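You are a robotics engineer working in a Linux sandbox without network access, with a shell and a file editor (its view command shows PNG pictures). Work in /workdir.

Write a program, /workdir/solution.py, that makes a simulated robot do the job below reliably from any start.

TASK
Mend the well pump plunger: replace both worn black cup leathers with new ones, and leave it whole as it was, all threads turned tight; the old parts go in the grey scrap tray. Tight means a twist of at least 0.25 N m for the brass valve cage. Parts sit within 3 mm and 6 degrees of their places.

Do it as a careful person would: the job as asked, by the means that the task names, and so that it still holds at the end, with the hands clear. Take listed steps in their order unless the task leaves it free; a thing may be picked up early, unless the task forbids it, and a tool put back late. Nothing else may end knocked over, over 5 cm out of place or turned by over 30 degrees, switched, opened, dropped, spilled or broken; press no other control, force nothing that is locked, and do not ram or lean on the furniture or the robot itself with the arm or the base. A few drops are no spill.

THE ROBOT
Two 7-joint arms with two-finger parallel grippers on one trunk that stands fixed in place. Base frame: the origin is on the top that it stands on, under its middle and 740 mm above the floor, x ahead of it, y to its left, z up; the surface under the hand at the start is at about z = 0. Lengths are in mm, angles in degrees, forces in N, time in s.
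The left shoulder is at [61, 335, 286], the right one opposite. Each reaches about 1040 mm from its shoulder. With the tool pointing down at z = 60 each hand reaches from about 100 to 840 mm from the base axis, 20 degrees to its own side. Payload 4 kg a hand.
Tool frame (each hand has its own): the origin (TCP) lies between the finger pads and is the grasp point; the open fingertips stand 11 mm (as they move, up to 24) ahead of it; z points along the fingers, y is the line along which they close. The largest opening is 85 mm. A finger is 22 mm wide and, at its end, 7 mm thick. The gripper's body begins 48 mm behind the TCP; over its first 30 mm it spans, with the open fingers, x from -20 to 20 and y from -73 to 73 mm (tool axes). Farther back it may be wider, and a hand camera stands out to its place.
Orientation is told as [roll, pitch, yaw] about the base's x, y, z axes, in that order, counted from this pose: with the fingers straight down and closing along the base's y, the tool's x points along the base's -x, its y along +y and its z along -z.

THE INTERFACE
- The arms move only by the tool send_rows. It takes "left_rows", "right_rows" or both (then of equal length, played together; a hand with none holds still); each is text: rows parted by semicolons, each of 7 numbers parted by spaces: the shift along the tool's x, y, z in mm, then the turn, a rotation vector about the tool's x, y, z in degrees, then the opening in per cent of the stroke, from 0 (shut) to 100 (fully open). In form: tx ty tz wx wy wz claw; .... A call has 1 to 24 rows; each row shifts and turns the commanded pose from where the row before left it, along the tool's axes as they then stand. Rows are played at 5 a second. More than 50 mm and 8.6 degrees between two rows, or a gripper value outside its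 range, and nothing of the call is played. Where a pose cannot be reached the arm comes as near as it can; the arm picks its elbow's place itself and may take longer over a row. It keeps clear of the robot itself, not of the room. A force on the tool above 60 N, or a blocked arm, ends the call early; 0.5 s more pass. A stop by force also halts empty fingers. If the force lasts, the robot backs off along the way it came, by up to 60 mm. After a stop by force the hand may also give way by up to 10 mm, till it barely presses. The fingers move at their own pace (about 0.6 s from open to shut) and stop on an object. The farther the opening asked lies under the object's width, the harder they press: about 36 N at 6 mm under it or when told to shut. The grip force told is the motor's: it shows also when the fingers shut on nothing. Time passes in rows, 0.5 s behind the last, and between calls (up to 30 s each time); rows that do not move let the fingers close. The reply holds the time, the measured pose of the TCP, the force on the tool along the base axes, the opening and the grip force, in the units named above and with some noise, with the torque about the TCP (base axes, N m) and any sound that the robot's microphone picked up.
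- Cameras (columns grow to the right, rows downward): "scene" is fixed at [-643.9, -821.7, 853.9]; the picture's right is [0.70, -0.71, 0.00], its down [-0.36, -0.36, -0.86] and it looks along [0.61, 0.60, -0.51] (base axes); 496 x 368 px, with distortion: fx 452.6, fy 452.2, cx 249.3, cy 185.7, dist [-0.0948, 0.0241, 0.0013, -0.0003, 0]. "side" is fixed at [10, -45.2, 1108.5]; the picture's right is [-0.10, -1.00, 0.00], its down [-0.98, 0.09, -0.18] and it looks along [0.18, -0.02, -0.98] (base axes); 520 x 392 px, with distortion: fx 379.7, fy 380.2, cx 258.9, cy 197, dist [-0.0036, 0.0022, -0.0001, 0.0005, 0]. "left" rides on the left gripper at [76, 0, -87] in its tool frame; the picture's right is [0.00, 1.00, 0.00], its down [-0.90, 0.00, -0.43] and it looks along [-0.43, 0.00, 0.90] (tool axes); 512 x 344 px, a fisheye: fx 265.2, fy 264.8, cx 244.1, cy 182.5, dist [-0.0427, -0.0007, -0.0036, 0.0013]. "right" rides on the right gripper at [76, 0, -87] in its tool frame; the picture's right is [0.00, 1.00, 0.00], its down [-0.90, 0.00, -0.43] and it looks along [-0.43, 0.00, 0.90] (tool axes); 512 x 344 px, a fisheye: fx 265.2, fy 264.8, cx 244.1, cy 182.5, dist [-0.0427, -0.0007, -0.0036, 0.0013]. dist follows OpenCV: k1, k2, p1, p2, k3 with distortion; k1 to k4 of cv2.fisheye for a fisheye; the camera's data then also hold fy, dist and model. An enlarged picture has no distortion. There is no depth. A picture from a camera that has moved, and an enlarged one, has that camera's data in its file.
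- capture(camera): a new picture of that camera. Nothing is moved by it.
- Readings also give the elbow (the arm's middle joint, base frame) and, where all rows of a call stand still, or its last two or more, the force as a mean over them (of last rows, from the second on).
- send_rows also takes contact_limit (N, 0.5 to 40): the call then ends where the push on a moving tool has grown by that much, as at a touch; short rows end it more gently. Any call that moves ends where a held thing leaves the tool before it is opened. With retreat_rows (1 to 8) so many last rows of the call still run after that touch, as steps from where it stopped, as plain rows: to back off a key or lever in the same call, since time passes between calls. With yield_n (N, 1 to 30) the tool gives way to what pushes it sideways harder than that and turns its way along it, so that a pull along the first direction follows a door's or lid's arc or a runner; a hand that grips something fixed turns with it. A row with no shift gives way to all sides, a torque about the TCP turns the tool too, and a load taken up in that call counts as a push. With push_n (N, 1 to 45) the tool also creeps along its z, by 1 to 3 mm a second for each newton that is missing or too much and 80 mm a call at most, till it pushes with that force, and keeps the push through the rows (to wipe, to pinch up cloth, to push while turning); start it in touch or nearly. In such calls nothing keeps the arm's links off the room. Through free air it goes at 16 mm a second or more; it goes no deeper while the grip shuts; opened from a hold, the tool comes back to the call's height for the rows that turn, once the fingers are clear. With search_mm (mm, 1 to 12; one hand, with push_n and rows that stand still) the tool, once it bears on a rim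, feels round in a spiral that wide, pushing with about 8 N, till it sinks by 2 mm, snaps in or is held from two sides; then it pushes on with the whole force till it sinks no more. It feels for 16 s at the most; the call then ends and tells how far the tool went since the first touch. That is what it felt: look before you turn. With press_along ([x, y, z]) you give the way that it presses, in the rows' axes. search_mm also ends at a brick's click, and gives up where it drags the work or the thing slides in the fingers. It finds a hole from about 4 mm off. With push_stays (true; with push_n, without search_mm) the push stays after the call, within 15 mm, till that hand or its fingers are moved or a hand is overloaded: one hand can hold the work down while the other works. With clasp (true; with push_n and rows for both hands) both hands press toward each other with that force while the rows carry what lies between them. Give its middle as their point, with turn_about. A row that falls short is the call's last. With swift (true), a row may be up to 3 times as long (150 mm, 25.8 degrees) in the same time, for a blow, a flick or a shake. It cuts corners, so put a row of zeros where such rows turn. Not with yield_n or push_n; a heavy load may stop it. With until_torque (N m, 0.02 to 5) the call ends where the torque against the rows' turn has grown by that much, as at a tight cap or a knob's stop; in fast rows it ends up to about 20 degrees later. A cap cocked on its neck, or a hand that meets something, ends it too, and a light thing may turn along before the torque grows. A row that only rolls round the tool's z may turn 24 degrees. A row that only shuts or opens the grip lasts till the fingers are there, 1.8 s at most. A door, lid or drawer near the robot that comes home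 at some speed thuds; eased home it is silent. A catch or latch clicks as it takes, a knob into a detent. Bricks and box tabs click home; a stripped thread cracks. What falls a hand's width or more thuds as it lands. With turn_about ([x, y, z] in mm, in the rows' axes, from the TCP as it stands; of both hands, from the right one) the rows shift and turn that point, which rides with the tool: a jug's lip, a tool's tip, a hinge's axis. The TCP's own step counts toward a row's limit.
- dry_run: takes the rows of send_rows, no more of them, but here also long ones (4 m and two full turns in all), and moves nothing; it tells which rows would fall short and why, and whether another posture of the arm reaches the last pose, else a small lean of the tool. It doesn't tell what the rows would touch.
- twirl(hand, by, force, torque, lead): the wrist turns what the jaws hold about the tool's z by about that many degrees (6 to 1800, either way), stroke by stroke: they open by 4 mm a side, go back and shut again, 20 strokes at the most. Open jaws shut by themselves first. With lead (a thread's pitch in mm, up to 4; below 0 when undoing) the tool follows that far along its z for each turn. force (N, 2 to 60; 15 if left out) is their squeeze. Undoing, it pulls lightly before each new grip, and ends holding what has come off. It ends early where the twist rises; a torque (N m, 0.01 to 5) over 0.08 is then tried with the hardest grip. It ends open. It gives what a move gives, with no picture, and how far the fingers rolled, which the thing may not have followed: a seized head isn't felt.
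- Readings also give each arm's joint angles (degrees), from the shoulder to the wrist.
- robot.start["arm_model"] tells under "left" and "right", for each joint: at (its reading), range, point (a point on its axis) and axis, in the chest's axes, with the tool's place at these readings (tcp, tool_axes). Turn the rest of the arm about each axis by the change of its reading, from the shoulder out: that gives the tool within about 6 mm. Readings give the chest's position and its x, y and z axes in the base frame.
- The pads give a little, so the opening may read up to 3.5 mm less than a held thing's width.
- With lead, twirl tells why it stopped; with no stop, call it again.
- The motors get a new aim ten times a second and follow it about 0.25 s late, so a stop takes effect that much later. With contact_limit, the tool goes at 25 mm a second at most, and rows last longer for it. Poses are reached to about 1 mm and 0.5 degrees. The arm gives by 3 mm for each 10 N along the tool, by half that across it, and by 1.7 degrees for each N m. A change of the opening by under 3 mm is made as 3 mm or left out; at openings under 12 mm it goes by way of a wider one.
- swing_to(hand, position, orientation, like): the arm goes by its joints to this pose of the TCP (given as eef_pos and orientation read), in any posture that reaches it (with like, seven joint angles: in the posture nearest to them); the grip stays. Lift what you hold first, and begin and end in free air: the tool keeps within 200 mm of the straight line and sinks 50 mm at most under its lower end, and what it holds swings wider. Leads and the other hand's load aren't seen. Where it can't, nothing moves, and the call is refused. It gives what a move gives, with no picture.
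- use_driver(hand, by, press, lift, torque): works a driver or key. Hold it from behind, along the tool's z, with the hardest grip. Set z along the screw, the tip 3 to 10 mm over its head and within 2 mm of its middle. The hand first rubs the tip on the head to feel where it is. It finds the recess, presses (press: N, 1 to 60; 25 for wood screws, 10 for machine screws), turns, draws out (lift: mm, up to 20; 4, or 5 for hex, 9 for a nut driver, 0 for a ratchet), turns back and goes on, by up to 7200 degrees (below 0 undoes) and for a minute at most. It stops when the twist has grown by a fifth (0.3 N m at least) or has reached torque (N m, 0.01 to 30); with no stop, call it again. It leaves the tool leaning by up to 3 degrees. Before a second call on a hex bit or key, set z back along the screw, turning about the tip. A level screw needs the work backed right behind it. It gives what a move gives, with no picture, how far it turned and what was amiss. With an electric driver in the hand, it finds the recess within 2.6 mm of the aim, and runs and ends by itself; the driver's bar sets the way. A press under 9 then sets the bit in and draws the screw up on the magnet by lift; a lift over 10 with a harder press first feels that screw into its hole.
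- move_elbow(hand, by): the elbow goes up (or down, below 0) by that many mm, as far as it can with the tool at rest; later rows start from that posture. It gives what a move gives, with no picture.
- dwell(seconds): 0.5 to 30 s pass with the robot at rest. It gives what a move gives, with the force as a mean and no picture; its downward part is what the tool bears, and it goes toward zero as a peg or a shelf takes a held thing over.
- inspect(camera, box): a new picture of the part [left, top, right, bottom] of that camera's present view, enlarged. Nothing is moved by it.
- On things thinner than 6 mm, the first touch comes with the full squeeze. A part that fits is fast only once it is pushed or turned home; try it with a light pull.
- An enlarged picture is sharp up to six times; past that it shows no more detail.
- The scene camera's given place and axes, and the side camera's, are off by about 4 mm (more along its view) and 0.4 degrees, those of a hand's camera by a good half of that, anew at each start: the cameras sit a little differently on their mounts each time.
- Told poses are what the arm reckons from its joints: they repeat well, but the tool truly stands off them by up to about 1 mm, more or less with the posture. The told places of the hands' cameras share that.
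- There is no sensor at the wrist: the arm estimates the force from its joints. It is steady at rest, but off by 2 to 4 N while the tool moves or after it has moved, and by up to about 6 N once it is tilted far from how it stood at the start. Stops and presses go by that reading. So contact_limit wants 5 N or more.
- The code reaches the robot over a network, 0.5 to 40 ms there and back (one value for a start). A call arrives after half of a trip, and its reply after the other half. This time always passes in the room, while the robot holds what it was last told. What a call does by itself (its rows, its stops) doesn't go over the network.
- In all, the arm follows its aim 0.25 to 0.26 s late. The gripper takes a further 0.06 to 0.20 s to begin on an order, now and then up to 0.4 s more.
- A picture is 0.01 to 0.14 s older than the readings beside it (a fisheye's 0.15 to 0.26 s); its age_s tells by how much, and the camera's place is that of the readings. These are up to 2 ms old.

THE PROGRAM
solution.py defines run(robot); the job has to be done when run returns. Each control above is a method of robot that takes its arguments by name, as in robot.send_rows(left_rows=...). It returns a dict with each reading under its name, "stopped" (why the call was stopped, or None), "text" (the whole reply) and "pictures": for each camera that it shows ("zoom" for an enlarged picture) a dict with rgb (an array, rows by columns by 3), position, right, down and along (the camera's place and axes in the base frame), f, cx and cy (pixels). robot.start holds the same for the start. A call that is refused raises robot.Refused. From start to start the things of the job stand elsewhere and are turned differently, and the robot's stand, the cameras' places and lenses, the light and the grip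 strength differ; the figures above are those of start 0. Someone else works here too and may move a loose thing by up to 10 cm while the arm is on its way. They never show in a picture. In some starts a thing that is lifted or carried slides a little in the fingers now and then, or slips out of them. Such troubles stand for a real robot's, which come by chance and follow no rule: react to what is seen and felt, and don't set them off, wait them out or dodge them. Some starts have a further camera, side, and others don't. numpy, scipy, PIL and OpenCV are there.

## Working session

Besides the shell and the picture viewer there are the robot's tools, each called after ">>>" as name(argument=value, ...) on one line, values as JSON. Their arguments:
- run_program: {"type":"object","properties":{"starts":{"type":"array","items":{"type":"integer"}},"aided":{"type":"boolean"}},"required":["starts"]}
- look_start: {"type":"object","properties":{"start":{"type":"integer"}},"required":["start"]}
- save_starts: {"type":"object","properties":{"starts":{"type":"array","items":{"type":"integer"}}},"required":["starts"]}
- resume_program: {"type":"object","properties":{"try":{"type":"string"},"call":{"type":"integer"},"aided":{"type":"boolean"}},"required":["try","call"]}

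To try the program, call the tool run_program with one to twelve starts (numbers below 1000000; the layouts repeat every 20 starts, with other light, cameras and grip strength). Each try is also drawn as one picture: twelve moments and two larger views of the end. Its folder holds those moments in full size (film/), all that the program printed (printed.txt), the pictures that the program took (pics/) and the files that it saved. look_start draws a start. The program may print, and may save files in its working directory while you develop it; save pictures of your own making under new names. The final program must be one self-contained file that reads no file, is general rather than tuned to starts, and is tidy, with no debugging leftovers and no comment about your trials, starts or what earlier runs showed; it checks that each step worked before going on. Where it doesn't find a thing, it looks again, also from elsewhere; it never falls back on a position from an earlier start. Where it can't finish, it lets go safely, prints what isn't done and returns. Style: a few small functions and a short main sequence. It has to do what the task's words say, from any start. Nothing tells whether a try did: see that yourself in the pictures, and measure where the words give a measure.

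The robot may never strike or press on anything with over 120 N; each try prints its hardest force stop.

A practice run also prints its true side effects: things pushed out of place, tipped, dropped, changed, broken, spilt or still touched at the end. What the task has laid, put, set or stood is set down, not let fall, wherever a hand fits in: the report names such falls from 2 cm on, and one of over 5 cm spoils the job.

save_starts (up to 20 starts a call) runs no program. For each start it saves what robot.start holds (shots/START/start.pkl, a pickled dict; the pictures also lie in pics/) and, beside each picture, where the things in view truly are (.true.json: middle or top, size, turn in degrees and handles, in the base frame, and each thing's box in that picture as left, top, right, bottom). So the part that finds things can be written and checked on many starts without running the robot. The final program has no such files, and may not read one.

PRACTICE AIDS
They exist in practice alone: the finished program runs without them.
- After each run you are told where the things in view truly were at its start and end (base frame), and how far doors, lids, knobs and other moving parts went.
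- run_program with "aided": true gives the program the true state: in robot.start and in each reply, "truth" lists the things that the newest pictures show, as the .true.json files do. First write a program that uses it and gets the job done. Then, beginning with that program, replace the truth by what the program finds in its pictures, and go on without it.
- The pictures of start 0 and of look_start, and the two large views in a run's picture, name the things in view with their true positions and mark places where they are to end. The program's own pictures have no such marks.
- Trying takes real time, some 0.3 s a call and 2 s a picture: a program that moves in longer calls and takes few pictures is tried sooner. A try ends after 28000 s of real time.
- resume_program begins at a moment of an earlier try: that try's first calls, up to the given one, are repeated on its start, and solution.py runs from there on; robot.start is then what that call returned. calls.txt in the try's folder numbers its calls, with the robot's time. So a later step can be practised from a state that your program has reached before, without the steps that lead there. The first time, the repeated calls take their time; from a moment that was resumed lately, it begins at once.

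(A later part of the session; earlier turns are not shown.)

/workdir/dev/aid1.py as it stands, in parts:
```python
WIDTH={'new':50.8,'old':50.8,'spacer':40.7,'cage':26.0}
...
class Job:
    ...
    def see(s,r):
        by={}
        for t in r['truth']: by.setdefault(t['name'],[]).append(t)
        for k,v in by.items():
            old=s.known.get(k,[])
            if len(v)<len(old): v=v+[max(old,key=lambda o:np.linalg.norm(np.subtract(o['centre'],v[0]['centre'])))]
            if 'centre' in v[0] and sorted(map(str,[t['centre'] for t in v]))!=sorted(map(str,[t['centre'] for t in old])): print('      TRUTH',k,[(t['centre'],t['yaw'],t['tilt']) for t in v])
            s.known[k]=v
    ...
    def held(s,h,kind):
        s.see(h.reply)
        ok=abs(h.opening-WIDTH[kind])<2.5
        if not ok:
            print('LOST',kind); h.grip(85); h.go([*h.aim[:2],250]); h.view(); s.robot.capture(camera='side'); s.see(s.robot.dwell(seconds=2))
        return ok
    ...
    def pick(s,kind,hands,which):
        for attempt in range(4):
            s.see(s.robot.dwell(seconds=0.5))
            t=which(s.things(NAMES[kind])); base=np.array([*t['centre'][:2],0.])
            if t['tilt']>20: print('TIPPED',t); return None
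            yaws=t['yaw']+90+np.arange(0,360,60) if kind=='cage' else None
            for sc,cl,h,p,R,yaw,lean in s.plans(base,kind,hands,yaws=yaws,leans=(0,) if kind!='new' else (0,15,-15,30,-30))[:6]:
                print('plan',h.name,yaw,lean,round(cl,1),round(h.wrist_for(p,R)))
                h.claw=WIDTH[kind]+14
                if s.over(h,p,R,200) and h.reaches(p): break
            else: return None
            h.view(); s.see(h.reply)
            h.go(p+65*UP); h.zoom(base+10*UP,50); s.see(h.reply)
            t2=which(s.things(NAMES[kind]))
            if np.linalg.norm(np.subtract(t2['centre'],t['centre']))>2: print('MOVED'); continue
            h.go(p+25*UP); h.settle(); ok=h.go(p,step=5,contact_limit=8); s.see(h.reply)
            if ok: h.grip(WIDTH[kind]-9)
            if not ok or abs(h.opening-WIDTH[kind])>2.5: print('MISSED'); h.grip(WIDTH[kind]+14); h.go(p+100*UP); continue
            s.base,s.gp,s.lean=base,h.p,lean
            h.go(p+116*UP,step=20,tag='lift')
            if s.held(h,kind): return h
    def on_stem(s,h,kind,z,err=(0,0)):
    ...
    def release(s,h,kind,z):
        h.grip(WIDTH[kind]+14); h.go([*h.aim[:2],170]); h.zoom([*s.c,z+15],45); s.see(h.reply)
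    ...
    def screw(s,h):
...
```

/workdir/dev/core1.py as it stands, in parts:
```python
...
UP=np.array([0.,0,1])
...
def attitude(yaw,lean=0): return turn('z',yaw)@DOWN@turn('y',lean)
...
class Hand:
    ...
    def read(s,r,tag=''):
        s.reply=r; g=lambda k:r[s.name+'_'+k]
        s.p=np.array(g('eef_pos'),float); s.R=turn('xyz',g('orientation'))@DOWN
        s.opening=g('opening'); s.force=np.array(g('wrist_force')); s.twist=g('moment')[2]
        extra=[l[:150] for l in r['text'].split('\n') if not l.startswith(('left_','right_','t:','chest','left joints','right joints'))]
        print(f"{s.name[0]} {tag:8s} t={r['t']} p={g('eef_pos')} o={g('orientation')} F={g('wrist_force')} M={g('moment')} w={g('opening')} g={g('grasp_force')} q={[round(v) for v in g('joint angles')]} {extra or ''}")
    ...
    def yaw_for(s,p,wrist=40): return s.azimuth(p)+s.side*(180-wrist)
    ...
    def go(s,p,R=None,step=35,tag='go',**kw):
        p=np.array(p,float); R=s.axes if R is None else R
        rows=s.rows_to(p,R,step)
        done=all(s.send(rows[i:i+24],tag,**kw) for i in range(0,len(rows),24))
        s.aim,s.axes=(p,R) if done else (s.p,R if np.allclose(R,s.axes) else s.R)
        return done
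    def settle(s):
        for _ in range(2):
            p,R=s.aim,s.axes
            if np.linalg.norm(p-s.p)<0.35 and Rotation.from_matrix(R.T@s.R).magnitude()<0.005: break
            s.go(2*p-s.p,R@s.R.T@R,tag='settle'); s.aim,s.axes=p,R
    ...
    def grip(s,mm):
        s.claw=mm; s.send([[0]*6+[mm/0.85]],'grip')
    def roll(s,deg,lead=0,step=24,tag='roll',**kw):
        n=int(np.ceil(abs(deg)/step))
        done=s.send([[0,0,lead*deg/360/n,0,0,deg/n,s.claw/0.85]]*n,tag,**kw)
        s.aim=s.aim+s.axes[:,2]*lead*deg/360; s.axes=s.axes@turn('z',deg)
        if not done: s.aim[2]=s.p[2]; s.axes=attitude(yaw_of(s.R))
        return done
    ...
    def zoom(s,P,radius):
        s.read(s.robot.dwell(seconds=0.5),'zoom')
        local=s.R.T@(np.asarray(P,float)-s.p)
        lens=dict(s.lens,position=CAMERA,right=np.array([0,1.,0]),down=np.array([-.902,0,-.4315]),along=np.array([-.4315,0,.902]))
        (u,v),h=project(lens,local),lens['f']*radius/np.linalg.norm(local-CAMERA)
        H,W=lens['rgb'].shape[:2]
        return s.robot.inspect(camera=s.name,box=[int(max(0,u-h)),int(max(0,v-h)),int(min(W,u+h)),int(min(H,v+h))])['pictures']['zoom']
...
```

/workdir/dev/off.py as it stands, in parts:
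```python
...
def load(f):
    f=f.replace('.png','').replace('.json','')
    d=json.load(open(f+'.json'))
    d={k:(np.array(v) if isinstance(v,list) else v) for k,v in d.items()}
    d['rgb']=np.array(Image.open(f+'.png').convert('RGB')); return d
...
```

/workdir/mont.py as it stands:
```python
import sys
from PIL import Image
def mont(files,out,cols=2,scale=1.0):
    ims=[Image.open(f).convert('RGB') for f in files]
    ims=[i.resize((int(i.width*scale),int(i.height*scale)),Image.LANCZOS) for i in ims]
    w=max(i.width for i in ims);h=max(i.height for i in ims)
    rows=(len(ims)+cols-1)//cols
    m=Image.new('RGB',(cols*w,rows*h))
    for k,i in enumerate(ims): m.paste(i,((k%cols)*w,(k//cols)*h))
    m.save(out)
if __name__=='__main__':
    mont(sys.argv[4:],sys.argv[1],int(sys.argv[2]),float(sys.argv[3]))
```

View /workdir/pics/a.png

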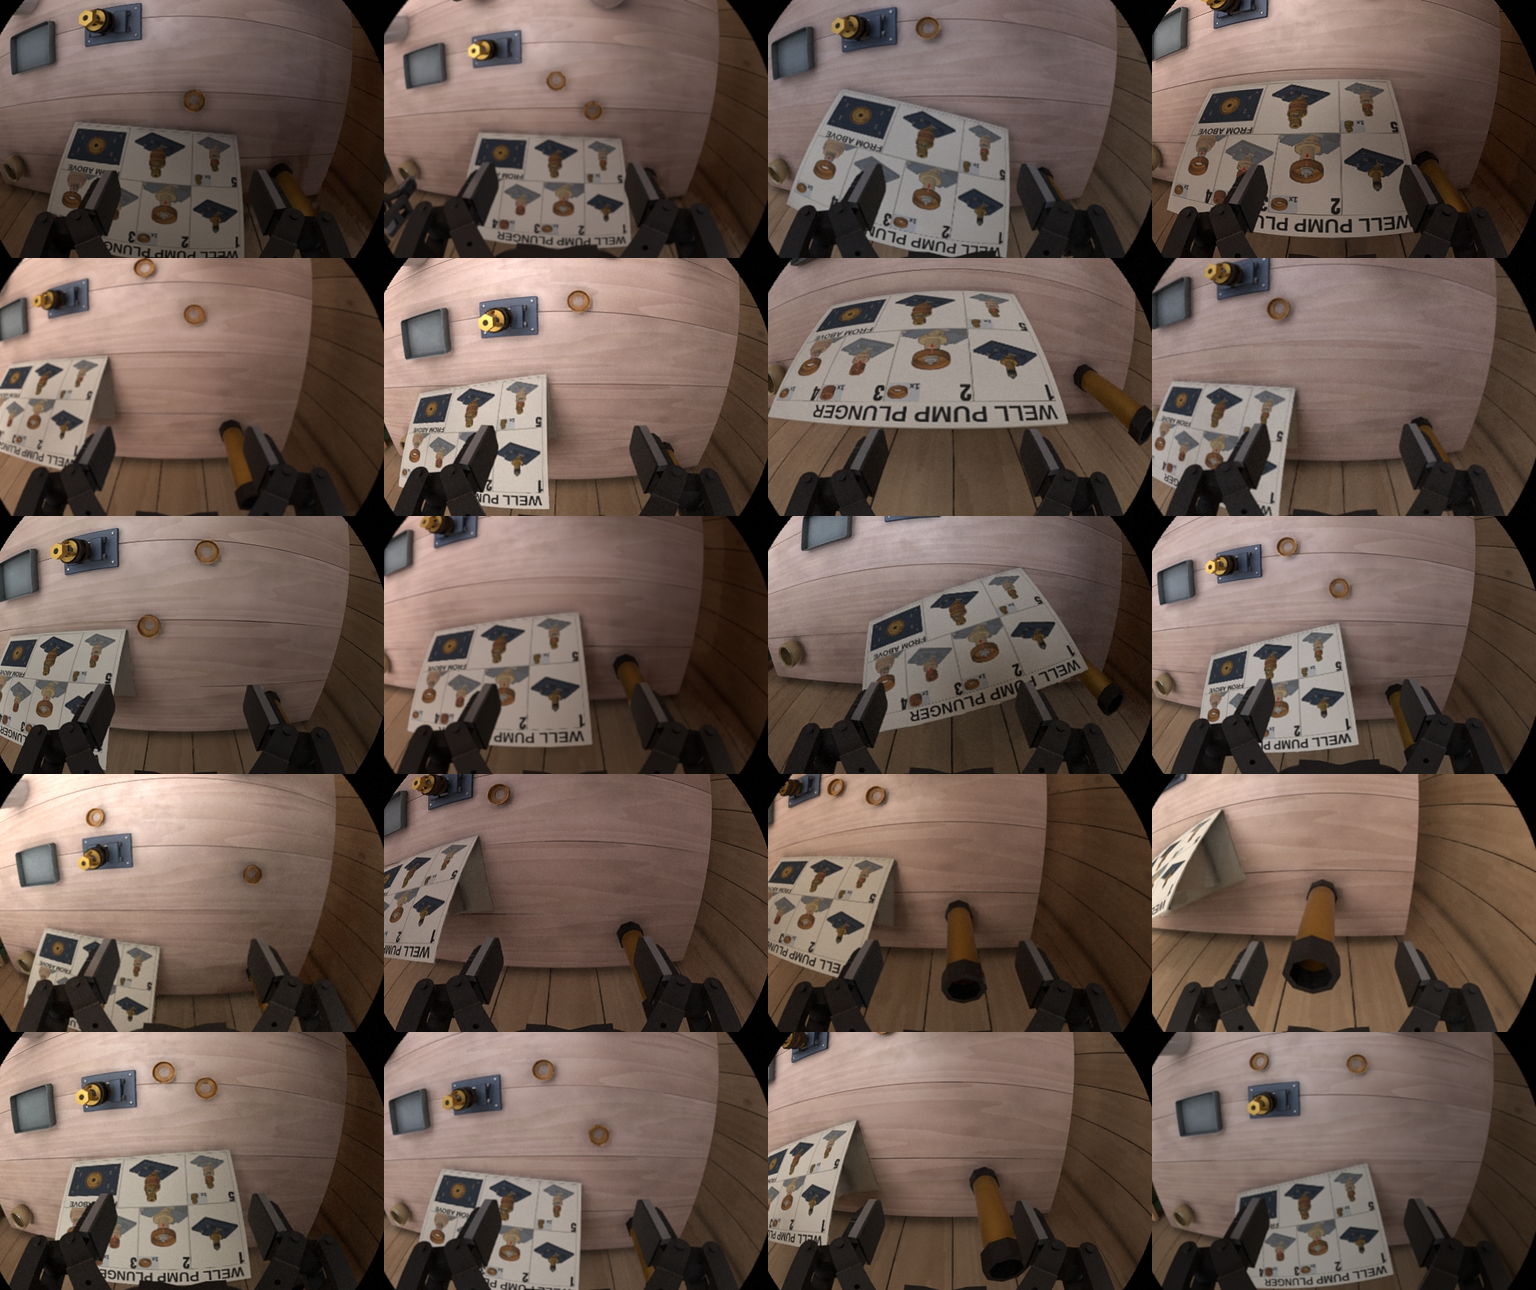

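```bash
cd /workdir && sed -e 's/ok=abs(h.opening-WIDTH\[kind\])<2.5/ok=h.opening>WIDTH[kind]-6/; s/abs(h.opening-WIDTH\[kind\])>2.5/abs(h.opening-WIDTH[kind])>4/' dev/aid1.py | sed -e '/^def run/,$d' > dev/aid1b.py
cat > dev/exp10.py <<'EOF'
def tests(j,h,kind,z):
    off=h.axes.T@(j.base-j.gp); R=h.axes
    for mode in ('plain','yield'):
        for d in ((1.5,0),(0,1.5),(2.5,0),(0,2.5),(-3.5,0),(0,-3.5),(5,0)):
            e=R@np.array([*d,0.])
            p=np.array([*j.c,112])-R@off+e
            h.go(p,R); h.settle()
            kw=dict(contact_limit=10) if mode=='plain' else dict(contact_limit=15,yield_n=3)
            low=max(z-3,72)
            try: h.go(p-(112-low)*UP,step=4,tag='insert',**kw)
            except j.robot.Refused as ex: print('REFUSED',ex); break
            print('   ==>',kind,mode,d,'bottom at',round((h.p+R@off)[2],1),'lateral',np.round(R.T@(h.p+R@off-np.array([*j.c,0])),1)[:2],'F',h.force)
            j.see(h.reply)
            h.go([*h.aim[:2],p[2]],R,step=10); j.see(h.reply)
            if h.opening<WIDTH[kind]-6: print('LOST'); return
        h.zoom(h.p+R@off+15*UP,45)
def run(robot):
    j=Job(robot); L,R=j.hands
    j.see(robot.capture(camera='side')); j.see(robot.capture(camera='scene'))
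    j.c=np.array([210.,50]); j.active=L; L.claw=41.8
    L.aim=np.array([210.,50,137]); L.axes=attitude(78)
    j.base,j.gp,j.lean=np.array([210.,50,114]),np.array([210.,50,137.4]),0
    tests(j,L,'new',48)
    j.on_stem(L,'new',48); j.release(L,'new',48)
    loose=lambda ts:min([t for t in ts if t['centre'][2]<40],key=lambda t:np.linalg.norm(np.array(t['centre'][:2])-j.c))
    for kind,z in (('spacer',52),('new',76),('cage',88)):
        j.see(robot.capture(camera='side'))
        h=j.pick(kind,j.hands if kind=='new' else [L],loose)
        if h is None: return
        if kind!='new':
            off=h.axes.T@(j.base-j.gp); A=attitude(h.yaw_for(j.c))
            h.go(np.array([*j.c,114])-A@off,A,step=25); j.gp=h.p; j.base=h.p+A@off
            tests(j,h,kind,z)
        if not j.on_stem(h,kind,z): return
        if kind!='cage': j.release(h,kind,z)
    j.screw(h)
    h.go([*j.c,144],step=10,contact_limit=10); h.grip(17)
    for i in range(25):
        h.roll(2,tag='strip'); h.read(robot.dwell(seconds=0.5),'dwell'); j.see(h.reply)
        if 'crack' in h.reply['text']: break
EOF
cat dev/core1.py dev/aid1b.py dev/exp10.py > solution.py
```

```text
(no output)
```

>>> resume_program(try="009_start7", call=167, aided=true)

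```text
start 7: the program ran to its end; ended at 766 s after 449 calls; force stops 0; side effects: well cage is still touched; picture: runs/010_start7/film.png
truly, at the start (base frame, mm): new tan cup leather middle [299.0, 141.0, 9.0], turned 88.0 degrees; bronze spacer middle [210.0, 50.0, 64.0], turned -90.0 degrees; new tan cup leather middle [67.0, 218.0, 9.0], turned 104.0 degrees; brass valve cage middle [210.0, 50.0, 109.0], turned -90.0 degrees; worn black cup leather middle [210.0, 50.0, 57.0], turned -90.0 degrees; worn black cup leather middle [210.0, 50.0, 84.0], turned -90.0 degrees; well scrap top [220.0, -200.0, 4.0], turned -90.0 degrees; pump plunger leaflet middle [570.0, -48.0, 133.0], turned -94.0 degrees; grey scrap tray middle [220.0, -200.0, 17.0], turned -90.0 degrees; pump cylinder middle [610.0, 500.0, 135.0], turned -90.0 degrees
truly, at the end (base frame, mm): new tan cup leather middle [211.0, 50.0, 57.0], turned -17.0 degrees; bronze spacer middle [210.0, 49.0, 64.0], turned -94.0 degrees; new tan cup leather middle [209.0, 50.0, 85.0], turned 60.0 degrees; brass valve cage middle [210.0, 50.0, 113.0], turned 166.0 degrees; worn black cup leather middle [221.0, -154.0, 13.0], turned -166.0 degrees; worn black cup leather middle [221.0, -205.0, 13.0], turned -169.0 degrees; well scrap top [221.0, -196.0, 4.0], turned -90.0 degrees; grey scrap tray middle [221.0, -196.0, 17.0], turned -90.0 degrees; pump plunger leaflet middle [570.0, -48.0, 133.0], turned -94.0 degrees
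=27.2 q=[9, 55, -94, 122, 58, 76, 80] 
l strip    t=752.8 p=[209.9, 50.1, 149.1] o=[0.1, -0.1, -29.8] F=[1.6, -0.2, 4.0] M=[0.13, 0.12, 0.05] w=26.5 g=26.7 q=[9, 56, -95, 122, 58, 76, 82] 
l dwell    t=753.8 p=[209.9, 50.1, 149.1] o=[0.1, -0.1, -29.8] F=[1.7, -0.2, 4.0] M=[0.12, 0.14, 0.06] w=26.5 g=26.8 q=[9, 56, -95, 122, 58, 76, 82] 
l strip    t=754.6 p=[209.9, 50.1, 149.1] o=[0.1, -0.1, -31.9] F=[2.1, 0.0, 4.4] M=[0.1, 0.28, 0.04] w=25.9 g=26.8 q=[9, 56, -95, 122, 58, 77, 83] 
l dwell    t=755.6 p=[209.9, 50.1, 149.1] o=[0.1, -0.1, -31.9] F=[2.1, 0.0, 4.4] M=[0.11, 0.27, 0.02] w=25.9 g=27.3 q=[9, 56, -95, 122, 58, 77, 83] 
l strip    t=756.3 p=[209.9, 50.1, 149.1] o=[0.1, -0.1, -33.7] F=[1.7, 1.0, 4.7] M=[0.07, 0.19, 0.05] w=25.9 g=27.2 q=[9, 56, -95, 122, 58, 77, 85] 
l dwell    t=757.4 p=[209.9, 50.1, 149.1] o=[0.1, -0.1, -33.7] F=[1.8, 1.0, 4.6] M=[0.07, 0.21, 0.05] w=25.9 g=27.5 q=[9, 56, -95, 122, 58, 77, 85] 
l strip    t=758.1 p=[209.9, 50.1, 149.1] o=[0.1, -0.1, -35.8] F=[1.5, 1.7, 4.6] M=[-0.12, 0.17, 0.03] w=25.9 g=26.9 q=[9, 57, -96, 122, 59, 78, 87] 
l dwell    t=759.1 p=[209.9, 50.1, 149.1] o=[0.1, -0.1, -35.8] F=[1.5, 1.8, 4.6] M=[-0.14, 0.15, 0.04] w=25.9 g=26.6 q=[9, 57, -96, 122, 59, 78, 87] 
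l strip    t=759.9 p=[209.9, 50.2, 149.1] o=[0.1, -0.1, -38.0] F=[1.5, 1.3, 4.3] M=[-0.13, 0.22, 0.03] w=25.9 g=27.1 q=[9, 57, -96, 122, 59, 78, 89] 
l dwell    t=760.9 p=[209.9, 50.2, 149.1] o=[0.1, -0.1, -38.0] F=[1.7, 1.2, 4.5] M=[-0.12, 0.24, 0.03] w=25.9 g=27.1 q=[9, 57, -96, 122, 59, 78, 89] 
l strip    t=761.6 p=[209.9, 50.2, 149.1] o=[0.1, -0.1, -39.7] F=[2.0, 1.0, 4.4] M=[-0.03, 0.09, 0.03] w=25.9 g=26.6 q=[9, 58, -97, 122, 59, 79, 90] 
l dwell    t=762.7 p=[209.9, 50.2, 149.1] o=[0.1, -0.1, -39.7] F=[2.1, 1.1, 4.5] M=[-0.03, 0.08, 0.0] w=25.9 g=27.2 q=[9, 58, -97, 122, 59, 79, 90] 
      TRUTH brass valve cage [([210.0, 50.0, 113.0], 170.0, 0)]
l strip    t=763.4 p=[209.9, 50.2, 149.1] o=[0.1, -0.1, -41.8] F=[1.9, 0.6, 4.5] M=[-0.04, 0.08, 0.04] w=25.9 g=26.8 q=[9, 58, -97, 122, 59, 79, 92] 
l dwell    t=764.5 p=[209.9, 50.2, 149.1] o=[0.1, -0.1, -41.8] F=[1.9, 0.8, 4.7] M=[-0.06, 0.06, 0.03] w=25.9 g=26.7 q=[9, 58, -97, 122, 59, 79, 92] 
l strip    t=765.2 p=[209.9, 50.2, 149.1] o=[0.1, -0.1, -43.6] F=[1.6, 0.3, 4.2] M=[-0.03, 0.1, -0.06] w=25.9 g=26.3 q=[10, 59, -97, 122, 60, 80, 93] 
l dwell    t=766.2 p=[209.9, 50.2, 149.1] o=[0.1, -0.1, -43.6] F=[1.8, 0.4, 4.2] M=[-0.04, 0.11, -0.07] w=25.9 g=27.3 q=[10, 59, -97, 122, 60, 80, 93]
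```

```bash
cd /workdir; grep "==>\|REFUSED\|LOST\|seat\|TRUTH" runs/010_start7/printed.txt | cut -c1-200; grep -n "screw\|tight\|press" runs/010_start7/printed.txt | cut -c1-260
```

```text
      TRUTH new tan cup leather [([210.0, 49.0, 123.0], -14.0, 0), ([67.0, 218.0, 9.0], 104.0, 0)]
      TRUTH bronze spacer [([400.0, 100.0, 12.0], -64.0, 0)]
      TRUTH brass valve cage [([340.0, 9.0, 29.0], 0.0, 0)]
      TRUTH worn black cup leather [([221.0, -154.0, 13.0], -166.0, 0), ([221.0, -205.0, 13.0], -169.0, 0)]
      TRUTH grey scrap tray [([221.0, -196.0, 17.0], -90.0, 0)]
      TRUTH pump plunger leaflet [([570.0, -48.0, 133.0], -94.0, 0)]
   ==> new plain (1.5, 0) bottom at 95.0 lateral [ 1.7 -1.4] F [ 1.  -0.7 -0.6]
      TRUTH new tan cup leather [([211.0, 47.0, 103.0], -14.0, 1), ([67.0, 218.0, 9.0], 104.0, 0)]
      TRUTH new tan cup leather [([211.0, 47.0, 121.0], -14.0, 1), ([67.0, 218.0, 9.0], 104.0, 0)]
   ==> new plain (0, 1.5) bottom at 90.4 lateral [-0.4  0.6] F [ 1.6  1.8 -0.9]
      TRUTH new tan cup leather [([209.0, 50.0, 99.0], -14.0, 1), ([67.0, 218.0, 9.0], 104.0, 0)]
      TRUTH new tan cup leather [([208.0, 49.0, 121.0], -14.0, 1), ([67.0, 218.0, 9.0], 104.0, 0)]
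   ==> new plain (2.5, 0) bottom at 94.5 lateral [ 2.1 -0.8] F [ 0.2  0.1 -0.2]
      TRUTH new tan cup leather [([210.0, 47.0, 103.0], -14.0, 2), ([67.0, 218.0, 9.0], 104.0, 0)]
      TRUTH new tan cup leather [([210.0, 47.0, 121.0], -13.0, 2), ([67.0, 218.0, 9.0], 104.0, 0)]
   ==> new plain (0, 2.5) bottom at 90.7 lateral [-0.5  0.9] F [ 3.5 -1.2 -1. ]
      TRUTH new tan cup leather [([209.0, 50.0, 99.0], -14.0, 2), ([67.0, 218.0, 9.0], 104.0, 0)]
      TRUTH new tan cup leather [([207.0, 51.0, 121.0], -14.0, 2), ([67.0, 218.0, 9.0], 104.0, 0)]
   ==> new plain (-3.5, 0) bottom at 72.5 lateral [-1.8  0.1] F [-0.8 -4.7  3.2]
      TRUTH new tan cup leather [([210.0, 51.0, 81.0], -14.0, 2), ([67.0, 218.0, 9.0], 104.0, 0)]
      TRUTH new tan cup leather [([212.0, 53.0, 120.0], -14.0, 3), ([67.0, 218.0, 9.0], 104.0, 0)]
   ==> new plain (0, -3.5) bottom at 95.2 lateral [ 0.3 -3. ] F [-0.1 -0.1 -1. ]
      TRUTH new tan cup leather [([213.0, 48.0, 103.0], -14.0, 2), ([67.0, 218.0, 9.0], 104.0, 0)]
      TRUTH new tan cup leather [([214.0, 49.0, 120.0], -14.0, 2), ([67.0, 218.0, 9.0], 104.0, 0)]
   ==> new plain (5, 0) bottom at 96.4 lateral [5.4 0.1] F [ 1.2  0.8 -0.7]
      TRUTH new tan cup leather [([209.0, 43.0, 105.0], -14.0, 16), ([67.0, 218.0, 9.0], 104.0, 0)]
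      TRUTH new tan cup leather [([209.0, 44.0, 120.0], -14.0, 16), ([67.0, 218.0, 9.0], 104.0, 0)]
   ==> new yield (1.5, 0) bottom at 71.4 lateral [ 0.5 -0. ] F [1.1 2.4 2.4]
      TRUTH new tan cup leather [([210.0, 48.0, 79.0], -14.0, 16), ([67.0, 218.0, 9.0], 104.0, 0)]
      TRUTH new tan cup leather [([209.0, 48.0, 120.0], -14.0, 16), ([67.0, 218.0, 9.0], 104.0, 0)]
   ==> new yield (0, 1.5) bottom at 71.7 lateral [0.4 0.7] F [ 3.9 -0.4  4. ]
      TRUTH new tan cup leather [([209.0, 49.0, 80.0], -14.0, 17), ([67.0, 218.0, 9.0], 104.0, 0)]
      TRUTH new tan cup leather [([207.0, 49.0, 120.0], -14.0, 17), ([67.0, 218.0, 9.0], 104.0, 0)]
   ==> new yield (2.5, 0) bottom at 85.3 lateral [1.8 0. ] F [ 0.5 -0.1  1.8]
      TRUTH new tan cup leather [([209.0, 46.0, 94.0], -14.0, 28), ([67.0, 218.0, 9.0], 104.0, 0)]
      TRUTH new tan cup leather [([209.0, 46.0, 121.0], -15.0, 28), ([67.0, 218.0, 9.0], 104.0, 0)]
   ==> new yield (0, 2.5) bottom at 85.6 lateral [1.4 0.5] F [1.  0.  2.7]
      TRUTH new tan cup leather [([209.0, 47.0, 94.0], -14.0, 27), ([67.0, 218.0, 9.0], 104.0, 0)]
      TRUTH new tan cup leather [([209.0, 47.0, 121.0], -14.0, 27), ([67.0, 218.0, 9.0], 104.0, 0)]
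   ==> new yield (-3.5, 0) bottom at 72.2 lateral [-0.  -0.2] F [-0.2 -2.8  2.5]
      TRUTH new tan cup leather [([210.0, 49.0, 81.0], -15.0, 15), ([67.0, 218.0, 9.0], 104.0, 0)]
      TRUTH new tan cup leather [([210.0, 51.0, 121.0], -15.0, 15), ([67.0, 218.0, 9.0], 104.0, 0)]
   ==> new yield (0, -3.5) bottom at 90.2 lateral [ 2.2 -1.8] F [-1.   0.7  1.2]
      TRUTH new tan cup leather [([211.0, 46.0, 100.0], -15.0, 14), ([67.0, 218.0, 9.0], 104.0, 0)]
      TRUTH new tan cup leather [([211.0, 47.0, 122.0], -15.0, 14), ([67.0, 218.0, 9.0], 104.0, 0)]
   ==> new yield (5, 0) bottom at 84.5 lateral [ 5.2 -0.4] F [-0.3  0.1  0.9]
      TRUTH new tan cup leather [([209.0, 43.0, 95.0], -15.0, 43), ([67.0, 218.0, 9.0], 104.0, 0)]
      TRUTH new tan cup leather [([209.0, 44.0, 123.0], -15.0, 43), ([67.0, 218.0, 9.0], 104.0, 0)]
      TRUTH new tan cup leather [([209.0, 49.0, 125.0], -14.0, 43), ([67.0, 218.0, 9.0], 104.0, 0)]
      TRUTH new tan cup leather [([210.0, 48.0, 125.0], -15.0, 43), ([67.0, 218.0, 9.0], 104.0, 0)]
      TRUTH new tan cup leather [([210.0, 46.0, 112.0], -15.0, 43), ([67.0, 218.0, 9.0], 104.0, 0)]
   seat error 53.0
      TRUTH new tan cup leather [([210.0, 50.0, 57.0], -17.0, 0), ([67.0, 218.0, 9.0], 104.0, 0)]
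      TRUTH bronze spacer [([399.0, 101.0, 128.0], -64.0, 0)]
   ==> spacer plain (1.5, 0) bottom at 71.3 lateral [1.1 0. ] F [ 1.  -0.6  0.5]
      TRUTH bronze spacer [([210.0, 49.0, 83.0], -91.0, 1)]
      TRUTH bronze spacer [([210.0, 50.0, 124.0], -91.0, 1)]
   ==> spacer plain (0, 1.5) bottom at 72.3 lateral [0.4 0.3] F [ 1.  -1.  -0.2]
      TRUTH bronze spacer [([209.0, 50.0, 84.0], -91.0, 0)]
      TRUTH bronze spacer [([209.0, 51.0, 125.0], -91.0, 0)]
   ==> spacer plain (2.5, 0) bottom at 72.8 lateral [ 1.3 -0.5] F [1.7 4.5 3.9]
      TRUTH bronze spacer [([210.0, 50.0, 85.0], -92.0, 4)]
      TRUTH bronze spacer [([210.0, 48.0, 125.0], -92.0, 4)]
   ==> spacer plain (0, 2.5) bottom at 73.1 lateral [0.6 0.5] F [ 3.5 -0.5  2.5]
      TRUTH bronze spacer [([210.0, 50.0, 85.0], -92.0, 3)]
      TRUTH bronze spacer [([208.0, 52.0, 124.0], -92.0, 2)]
   ==> spacer plain (-3.5, 0) bottom at 83.5 lateral [-2.5 -0.2] F [ 1.3 -2.  -2.1]
      TRUTH bronze spacer [([210.0, 52.0, 96.0], -94.0, 9)]
      TRUTH bronze spacer [([210.0, 53.0, 124.0], -94.0, 10)]
   ==> spacer plain (0, -3.5) bottom at 72.5 lateral [-0.1 -1. ] F [-3.7 -0.6  1.5]
      TRUTH bronze spacer [([211.0, 50.0, 86.0], -96.0, 1)]
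      TRUTH bronze spacer [([213.0, 49.0, 126.0], -96.0, 1)]
   ==> spacer plain (5, 0) bottom at 82.1 lateral [ 3.  -0.2] F [ 1.7  2.2 -1.1]
      TRUTH bronze spacer [([210.0, 48.0, 95.0], -101.0, 12)]
      TRUTH bronze spacer [([209.0, 45.0, 126.0], -101.0, 12)]
   ==> spacer yield (1.5, 0) bottom at 80.7 lateral [ 2.1 -0.1] F [ 1.2 -0.4 -3.6]
      TRUTH bronze spacer [([210.0, 49.0, 94.0], -102.0, 10)]
      TRUTH bronze spacer [([209.0, 49.0, 127.0], -101.0, 10)]
   ==> spacer yield (0, 1.5) bottom at 79.9 lateral [ 1.7 -0.3] F [ 1.2  0.1 -2.2]
      TRUTH bronze spacer [([210.0, 49.0, 93.0], -101.0, 9)]
      TRUTH bronze spacer [([210.0, 49.0, 126.0], -101.0, 9)]
   ==> spacer yield (2.5, 0) bottom at 80.5 lateral [ 2.3 -0.1] F [ 1.9  0.7 -1.1]
      TRUTH bronze spacer [([210.0, 49.0, 94.0], -102.0, 10)]
      TRUTH bronze spacer [([210.0, 48.0, 126.0], -102.0, 10)]
   ==> spacer yield (0, 2.5) bottom at 79.2 lateral [1.9 0.1] F [ 1.2 -1.1 -2.7]
      TRUTH bronze spacer [([210.0, 49.0, 93.0], -101.0, 8)]
      TRUTH bronze spacer [([209.0, 50.0, 127.0], -101.0, 9)]
   ==> spacer yield (-3.5, 0) bottom at 72.6 lateral [-0.2  0.1] F [-0.1 -4.5 -1.8]
      TRUTH bronze spacer [([210.0, 50.0, 88.0], -102.0, 4)]
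      TRUTH bronze spacer [([210.0, 54.0, 128.0], -102.0, 4)]
   ==> spacer yield (0, -3.5) bottom at 72.0 lateral [ 0.7 -1.2] F [-1.  -0.7  0.4]
      TRUTH bronze spacer [([211.0, 50.0, 87.0], -102.0, 4)]
      TRUTH bronze spacer [([213.0, 50.0, 128.0], -102.0, 4)]
   ==> spacer yield (5, 0) bottom at 76.9 lateral [ 2.2 -0.5] F [ 0.9  0.8 -0.5]
      TRUTH bronze spacer [([210.0, 49.0, 93.0], -102.0, 8)]
      TRUTH bronze spacer [([210.0, 49.0, 128.0], -102.0, 9)]
      TRUTH bronze spacer [([210.0, 51.0, 130.0], -102.0, 9)]
      TRUTH bronze spacer [([210.0, 50.0, 105.0], -102.0, 8)]
   seat error 37.7
      TRUTH new tan cup leather [([211.0, 50.0, 57.0], -17.0, 0), ([67.0, 218.0, 9.0], 104.0, 0)]
      TRUTH bronze spacer [([210.0, 49.0, 64.0], -94.0, 0)]
      TRUTH new tan cup leather [([211.0, 50.0, 57.0], -17.0, 0), ([66.0, 218.0, 125.0], 105.0, 1)]
      TRUTH new tan cup leather [([211.0, 50.0, 57.0], -17.0, 0), ([210.0, 49.0, 122.0], 60.0, 0)]
      TRUTH new tan cup leather [([211.0, 50.0, 57.0], -17.0, 0), ([209.0, 50.0, 122.0], 60.0, 1)]
      TRUTH new tan cup leather [([211.0, 50.0, 57.0], -17.0, 0), ([209.0, 50.0, 85.0], 60.0, 0)]
   seat error 0.1
      TRUTH brass valve cage [([339.0, 10.0, 145.0], 0.0, 0)]
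   ==> cage plain (1.5, 0) bottom at 89.0 lateral [ 0.7 -0.2] F [ 0.7 -1.  -0.9]
      TRUTH brass valve cage [([210.0, 50.0, 118.0], -12.0, 0)]
      TRUTH brass valve cage [([209.0, 49.0, 141.0], -12.0, 0)]
   ==> cage plain (0, 1.5) bottom at 89.4 lateral [ 0.6 -0.2] F [ 1.2 -2.8 -1.1]
      TRUTH brass valve cage [([210.0, 50.0, 118.0], -12.0, 0)]
      TRUTH brass valve cage [([209.0, 51.0, 141.0], -12.0, 0)]
   ==> cage plain (2.5, 0) bottom at 89.5 lateral [ 1.  -0.2] F [ 2.1  2.6 -0.5]
      TRUTH brass valve cage [([210.0, 50.0, 118.0], -12.0, 0)]
      TRUTH brass valve cage [([209.0, 48.0, 140.0], -12.0, 0)]
   ==> cage plain (0, 2.5) bottom at 89.8 lateral [0.8 0.1] F [ 2.8 -2.2 -1.5]
      TRUTH brass valve cage [([210.0, 50.0, 118.0], -12.0, 0)]
      TRUTH brass valve cage [([208.0, 51.0, 140.0], -12.0, 0)]
   ==> cage plain (-3.5, 0) bottom at 90.0 lateral [-0.3  0.1] F [ 0.6 -2.7 -2.2]
      TRUTH brass valve cage [([210.0, 50.0, 118.0], -12.0, 0)]
      TRUTH brass valve cage [([210.0, 52.0, 140.0], -12.0, 0)]
   ==> cage plain (0, -3.5) bottom at 92.6 lateral [-0.1 -1.9] F [ 0.3  1.3 -2.5]
      TRUTH brass valve cage [([211.0, 49.0, 121.0], -12.0, 0)]
      TRUTH brass valve cage [([213.0, 49.0, 141.0], -12.0, 0)]
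   ==> cage plain (5, 0) bottom at 96.8 lateral [ 5.4 -0. ] F [ 0.1  1.3 -2.5]
      TRUTH brass valve cage [([209.0, 45.0, 125.0], -12.0, 4)]
      TRUTH brass valve cage [([209.0, 46.0, 141.0], -12.0, 4)]
   ==> cage yield (1.5, 0) bottom at 90.6 lateral [ 2.  -0.5] F [-0.2  0.7 -1.8]
      TRUTH brass valve cage [([210.0, 48.0, 119.0], -12.0, 3)]
      TRUTH brass valve cage [([210.0, 49.0, 140.0], -12.0, 3)]
   ==> cage yield (0, 1.5) bottom at 89.8 lateral [ 0.2 -0.2] F [1.4 1.5 0.4]
      TRUTH brass valve cage [([210.0, 50.0, 118.0], -12.0, 0)]
      TRUTH brass valve cage [([209.0, 49.0, 141.0], -12.0, 0)]
   ==> cage yield (2.5, 0) bottom at 89.7 lateral [ 0.6 -0.2] F [ 1.1 -0.5 -1.3]
      TRUTH brass valve cage [([210.0, 50.0, 118.0], -12.0, 0)]
      TRUTH brass valve cage [([210.0, 50.0, 140.0], -12.0, 0)]
   ==> cage yield (0, 2.5) bottom at 89.8 lateral [0.6 0.2] F [ 5.3  0.9 10.2]
      TRUTH brass valve cage [([210.0, 50.0, 118.0], -11.0, 0)]
      TRUTH brass valve cage [([207.0, 51.0, 140.0], -12.0, 0)]
   ==> cage yield (-3.5, 0) bottom at 90.4 lateral [-0.6 -0.2] F [-1.9 -1.1 -1.9]
      TRUTH brass valve cage [([210.0, 50.0, 118.0], -12.0, 0)]
      TRUTH brass valve cage [([211.0, 51.0, 140.0], -12.0, 0)]
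   ==> cage yield (0, -3.5) bottom at 89.9 lateral [-0.3 -0.2] F [ 1.3 -1.8 -0.9]
      TRUTH brass valve cage [([210.0, 50.0, 118.0], -12.0, 0)]
      TRUTH brass valve cage [([210.0, 50.0, 140.0], -12.0, 0)]
   ==> cage yield (5, 0) bottom at 91.4 lateral [3.4 0. ] F [ 0.3 -0.9 -2.8]
      TRUTH brass valve cage [([209.0, 48.0, 119.0], -11.0, 5)]
      TRUTH brass valve cage [([210.0, 47.0, 140.0], -11.0, 5)]
      TRUTH brass valve cage [([210.0, 51.0, 142.0], -11.0, 5)]
      TRUTH brass valve cage [([210.0, 50.0, 118.0], -12.0, 0)]
   seat error 2.4
      TRUTH brass valve cage [([210.0, 50.0, 117.0], 168.0, 0)]
      TRUTH brass valve cage [([210.0, 50.0, 116.0], -12.0, 0)]
      TRUTH brass valve cage [([210.0, 50.0, 115.0], 168.0, 0)]
      TRUTH brass valve cage [([210.0, 50.0, 114.0], -11.0, 0)]
      TRUTH brass valve cage [([210.0, 50.0, 113.0], 170.0, 0)]
439:l press    t=573.8 p=[209.8, 49.8, 157.8] o=[0.1, -0.1, -161.8] F=[0.9, 1.2, 2.4] M=[-0.11, 0.11, -0.02] w=25.9 g=24.7 q=[78, 14, 20, 123, -7, 44, -72] 
440:l screw    t=576.6 p=[210.3, 50.1, 157.1] o=[-0.2, -0.3, 18.2] F=[0.2, 1.8, 2.2] M=[-0.11, 0.0, -0.11] w=25.9 g=25.2 q=[8, 49, -91, 121, 54, 71, 39] 
445:l press    t=582.3 p=[209.3, 50.1, 159.6] o=[0.1, -0.1, -161.5] F=[-0.3, 2.0, 3.1] M=[-0.1, 0.11, 0.01] w=25.9 g=27.6 q=[93, 15, 38, 123, -13, 45, -65] 
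446:l screw    t=585.2 p=[210.7, 50.1, 159.0] o=[-0.3, -0.4, 18.0] F=[2.0, 4.0, 0.9] M=[-0.1, -0.07, -0.01] w=25.9 g=28.1 q=[8, 50, -92, 121, 54, 72, 39] 
451:l press    t=591.0 p=[209.7, 50.1, 161.2] o=[0.1, 0.0, -161.6] F=[0.5, 0.6, 3.2] M=[0.14, 0.1, -0.09] w=25.9 g=27.2 q=[93, 15, 38, 123, -13, 46, -65] 
452:l screw    t=594.3 p=[210.6, 50.3, 160.4] o=[-0.3, -0.4, 18.3] F=[0.9, 3.4, 1.9] M=[0.01, -0.19, -0.08] w=25.9 g=27.6 q=[8, 50, -92, 121, 54, 72, 38] 
457:l press    t=600.2 p=[209.7, 50.3, 163.7] o=[0.0, 0.1, -161.7] F=[0.1, 1.0, 2.5] M=[0.24, -0.04, 0.01] w=25.9 g=28.3 q=[92, 14, 37, 123, -12, 46, -66] 
458:l screw    t=603.0 p=[210.5, 50.2, 162.6] o=[-0.2, -0.3, 18.4] F=[1.1, 2.3, 5.3] M=[-0.21, -0.24, 0.01] w=25.9 g=27.7 q=[7, 50, -92, 121, 54, 72, 38] 
463:l press    t=608.8 p=[209.9, 49.2, 167.4] o=[0.1, 0.2, -161.7] F=[-1.3, 0.6, 8.1] M=[-0.22, -0.01, 0.1] w=16.5 g=0.1 q=[92, 14, 36, 122, -11, 47, -67] 
464:l screw    t=611.6 p=[209.5, 50.2, 166.7] o=[-0.1, -0.1, 18.0] F=[0.5, 2.7, 8.0] M=[-0.13, 0.23, 0.02] w=16.7 g=1.0 q=[7, 50, -94, 120, 53, 74, 39] 
468:l press    t=617.5 p=[210.5, 50.1, 168.1] o=[0.2, 0.1, -162.0] F=[1.2, 0.2, 1.5] M=[-0.04, 0.12, -0.06] w=16.7 g=0.0 q=[90, 14, 34, 123, -10, 46, -67] 
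469:l screw    t=620.3 p=[210.6, 49.8, 168.2] o=[0.0, 0.1, 18.2] F=[-0.4, 0.4, 0.4] M=[-0.15, -0.05, -0.07] w=16.7 g=0.1 q=[7, 51, -94, 120, 53, 74, 39] 
473:l press    t=626.4 p=[209.4, 49.8, 170.6] o=[0.1, 0.1, -161.6] F=[0.8, 0.1, -0.7] M=[-0.04, 0.0, 0.08] w=16.7 g=0.1 q=[90, 13, 33, 122, -10, 47, -69] 
474:l screw    t=629.4 p=[210.6, 49.6, 169.8] o=[-0.1, 0.0, 17.9] F=[0.6, 0.6, 0.7] M=[-0.14, 0.03, 0.01] w=16.7 g=0.2 q=[7, 51, -95, 120, 53, 75, 39] 
478:l press    t=635.1 p=[209.6, 50.4, 172.0] o=[0.1, 0.0, -161.8] F=[0.2, 1.0, 0.3] M=[-0.11, 0.1, 0.01] w=16.7 g=0.1 q=[89, 13, 33, 122, -10, 47, -69] 
479:l screw    t=637.9 p=[210.1, 49.3, 171.7] o=[-0.2, 0.1, 17.8] F=[1.2, -0.3, -0.8] M=[0.0, 0.19, 0.04] w=16.7 g=0.1 q=[7, 51, -95, 120, 53, 76, 38] 
483:l press    t=644.0 p=[209.3, 49.8, 173.9] o=[0.1, 0.0, -161.8] F=[0.4, 0.4, 0.9] M=[-0.16, -0.01, -0.03] w=16.7 g=0.0 q=[88, 13, 32, 122, -9, 48, -69] 
484:l screw    t=647.0 p=[210.2, 49.8, 173.2] o=[-0.2, -0.1, 18.3] F=[1.3, 0.6, 0.0] M=[-0.17, 0.13, -0.03] w=16.7 g=0.0 q=[7, 52, -96, 120, 54, 76, 38] 
488:l press    t=652.9 p=[209.6, 49.8, 175.8] o=[0.1, 0.0, -162.0] F=[0.6, -1.5, 1.4] M=[0.17, 0.07, -0.1] w=16.7 g=0.1 q=[88, 12, 31, 122, -8, 48, -70] 
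489:l screw    t=655.8 p=[209.8, 49.7, 174.6] o=[0.0, 0.2, 18.0] F=[1.0, 0.2, 1.4] M=[-0.06, 0.14, -0.02] w=16.7 g=0.0 q=[6, 41, -86, 119, 46, 66, 48] 
493:l press    t=661.7 p=[209.9, 50.0, 177.4] o=[0.1, 0.1, -161.6] F=[0.6, 0.8, 0.0] M=[-0.09, 0.02, -0.13] w=16.7 g=0.1 q=[98, 13, 43, 122, -12, 49, -66] 
494:l screw    t=666.2 p=[210.4, 50.2, 176.1] o=[-0.3, 0.0, 18.3] F=[0.6, 1.3, 0.0] M=[-0.17, 0.07, -0.06] w=16.7 g=0.0 q=[6, 42, -88, 119, 46, 67, 47] 
498:l press    t=672.0 p=[209.6, 50.2, 178.6] o=[0.1, 0.1, -161.6] F=[0.4, 0.6, 0.8] M=[-0.07, -0.04, 0.11] w=16.7 g=0.1 q=[97, 13, 42, 122, -11, 49, -66] 
499:l screw    t=675.0 p=[210.5, 49.4, 177.9] o=[-0.3, 0.1, 18.1] F=[1.4, 0.9, 0.4] M=[-0.16, 0.22, 0.02] w=16.7 g=0.0 q=[6, 42, -88, 119, 46, 67, 47] 
503:l press    t=681.1 p=[209.7, 50.0, 180.2] o=[0.1, 0.2, -161.6] F=[0.3, -0.5, 1.5] M=[-0.04, 0.0, -0.09] w=16.7 g=0.0 q=[96, 13, 41, 122, -11, 49, -67] 
504:l screw    t=684.1 p=[210.7, 49.9, 180.3] o=[-0.3, 0.0, 18.0] F=[-1.0, 0.4, 0.3] M=[-0.02, -0.25, 0.11] w=16.7 g=0.1 q=[5, 42, -89, 119, 47, 68, 47] 
508:l press    t=689.9 p=[210.0, 50.3, 182.6] o=[0.2, 0.0, -161.6] F=[1.2, 1.1, 0.5] M=[-0.19, 0.13, 0.0] w=16.7 g=0.1 q=[95, 12, 40, 121, -10, 50, -68] 
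509:l screw    t=692.8 p=[209.7, 50.1, 182.9] o=[-0.4, 0.1, 18.2] F=[0.0, 1.3, 0.2] M=[-0.25, 0.02, -0.16] w=16.7 g=0.2 q=[5, 43, -90, 119, 47, 69, 46] 
513:l press    t=698.8 p=[209.8, 49.9, 185.2] o=[0.1, 0.1, -161.8] F=[1.2, 0.6, 0.8] M=[-0.06, 0.2, 0.0] w=16.7 g=0.2 q=[94, 12, 38, 121, -9, 50, -69] 
514:l screw    t=701.8 p=[210.0, 49.9, 184.7] o=[0.1, 0.0, 18.1] F=[1.4, 0.2, 0.4] M=[-0.07, 0.09, 0.12] w=16.7 g=0.1 q=[5, 43, -90, 118, 47, 70, 46] 
518:l press    t=707.6 p=[209.6, 49.9, 187.7] o=[0.1, 0.3, -161.6] F=[0.9, 0.4, 0.1] M=[0.02, 0.08, -0.05] w=16.7 g=0.2 q=[93, 11, 37, 121, -8, 50, -70] 
519:l screw    t=710.7 p=[210.3, 49.6, 186.9] o=[-0.3, -0.1, 17.9] F=[1.7, -0.3, -0.3] M=[0.06, 0.32, -0.01] w=16.7 g=0.0 q=[5, 44, -91, 118, 47, 71, 46] 
520:l tight    t=711.4 p=[209.4, 50.2, 186.8] o=[-0.2, -0.2, 16.3] F=[2.3, -0.9, -0.5] M=[0.15, 0.32, 0.0] w=16.7 g=0.0 q=[5, 44, -92, 118, 47, 71, 47] 
521:l tight    t=712.1 p=[210.0, 50.1, 186.8] o=[-0.3, -0.2, 14.1] F=[1.8, -0.4, -1.2] M=[0.08, 0.19, -0.08] w=16.7 g=0.0 q=[5, 44, -92, 118, 48, 72, 49] 
522:l tight    t=712.9 p=[210.0, 50.0, 186.8] o=[0.2, 0.1, 12.2] F=[1.4, -0.8, -0.9] M=[0.09, 0.13, 0.02] w=16.7 g=0.1 q=[5, 45, -92, 118, 48, 72, 50] 
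523:l tight    t=713.6 p=[209.7, 50.0, 186.5] o=[-0.1, -0.1, 10.3] F=[1.3, -0.8, -0.4] M=[-0.04, 0.22, -0.04] w=16.7 g=0.1 q=[5, 45, -93, 118, 48, 72, 52] 
524:l tight    t=714.4 p=[209.8, 50.1, 186.6] o=[-0.1, -0.1, 8.2] F=[1.0, -0.4, -0.5] M=[0.07, 0.13, -0.03] w=16.7 g=0.2 q=[6, 46, -93, 118, 48, 73, 53] 
525:l tight    t=715.1 p=[209.7, 50.1, 186.5] o=[-0.1, -0.1, 6.0] F=[1.5, -0.5, -0.6] M=[0.02, 0.29, -0.03] w=16.7 g=0.0 q=[6, 46, -94, 118, 49, 73, 55] 
```

```bash
cd /workdir && nproc && free -g | head -2 && cat runs/009_start9/pics/013_zoom.json; echo; cat runs/009_start9/pics/009_right.json; echo; ls runs/010_start7/pics | grep png | tr '\n' ' '; python3 -c "
import pickle
d=pickle.load(open('shots/0/start.pkl','rb'))
print({k:(v if k!='rgb' else v.shape) for k,v in d['pictures']['left'].items()})
print(d.keys())"; python3 mont.py pics/a.png 2 1.0 runs/009_start*/pics/0[02][0-9]_{right,left}.png 2>/dev/null; ls runs/009_start*/pics/0[0-3]*_{right,left}.png
```

```text
2
               total        used        free      shared  buff/cache   available
Mem:               3           0           3           0           0           3
{"position": [282.1, 74.7, 287.0], "right": [0.3219, -0.9468, 0.0011], "down": [-0.8543, -0.29, 0.4314], "along": [-0.4081, -0.1398, -0.9021], "f": 1456.3, "cx": 259.2, "cy": 249.8, "age_s": 0.179}
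{"position": [269.8, -30.3, 499.3], "right": [1.0, 0.002, -0.0016], "down": [0.0024, -0.9635, 0.2678], "along": [-0.0009, -0.2678, -0.9635], "f": 265.2, "cx": 244.1, "cy": 182.5, "fy": 264.8, "dist": [-0.0427, -0.0007, -0.0036, 0.0013], "model": "fisheye", "age_s": 0.168}
198_left.png 199_right.png 200_side.png 201_scene.png 240_zoom.png 278_zoom.png 283_zoom.png 288_zoom.png 289_side.png 296_left.png 299_zoom.png 343_zoom.png 381_zoom.png 386_zoom.png 392_zoom.png 393_side.png 399_left.png 402_zoom.png 413_zoom.png 419_zoom.png 420_side.png 426_left.png 429_zoom.png 475_zoom.png 513_zoom.png 518_zoom.png 614_zoom.png {'position': array([283.4, 112.1, 444.7]), 'right': array([ 0.    ,  1.    , -0.0011]), 'down': array([9.021e-01, 5.000e-04, 4.314e-01]), 'along': array([ 0.4314, -0.001 , -0.9021]), 'f': 265.2, 'cx': 244.1, 'cy': 182.5, 'fy': 264.8, 'dist': array([-0.0427, -0.0007, -0.0036,  0.0013]), 'model': 'fisheye', 'age_s': 0.235, 'rgb': (344, 512, 3)}
dict_keys(['stopped', 'text', 't', 'left_eef_pos', 'left_orientation', 'left_wrist_force', 'left_moment', 'left_opening', 'left_grasp_force', 'left_joint angles', 'left_elbow', 'right_eef_pos', 'right_orientation', 'right_wrist_force', 'right_moment', 'right_opening', 'right_grasp_force', 'right_joint angles', 'right_elbow', 'chest position', 'chest axes', 'pictures', 'arm_model'])
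runs/009_start0/pics/000_left.png
runs/009_start0/pics/000_right.png
runs/009_start0/pics/009_right.png
runs/009_start0/pics/027_left.png
runs/009_start16/pics/000_left.png
runs/009_start16/pics/000_right.png
runs/009_start16/pics/009_right.png
runs/009_start16/pics/027_left.png
runs/009_start7/pics/000_left.png
runs/009_start7/pics/000_right.png
runs/009_start7/pics/009_right.png
runs/009_start7/pics/027_left.png
runs/009_start9/pics/000_left.png
runs/009_start9/pics/000_right.png
runs/009_start9/pics/009_right.png
runs/009_start9/pics/027_left.png
```

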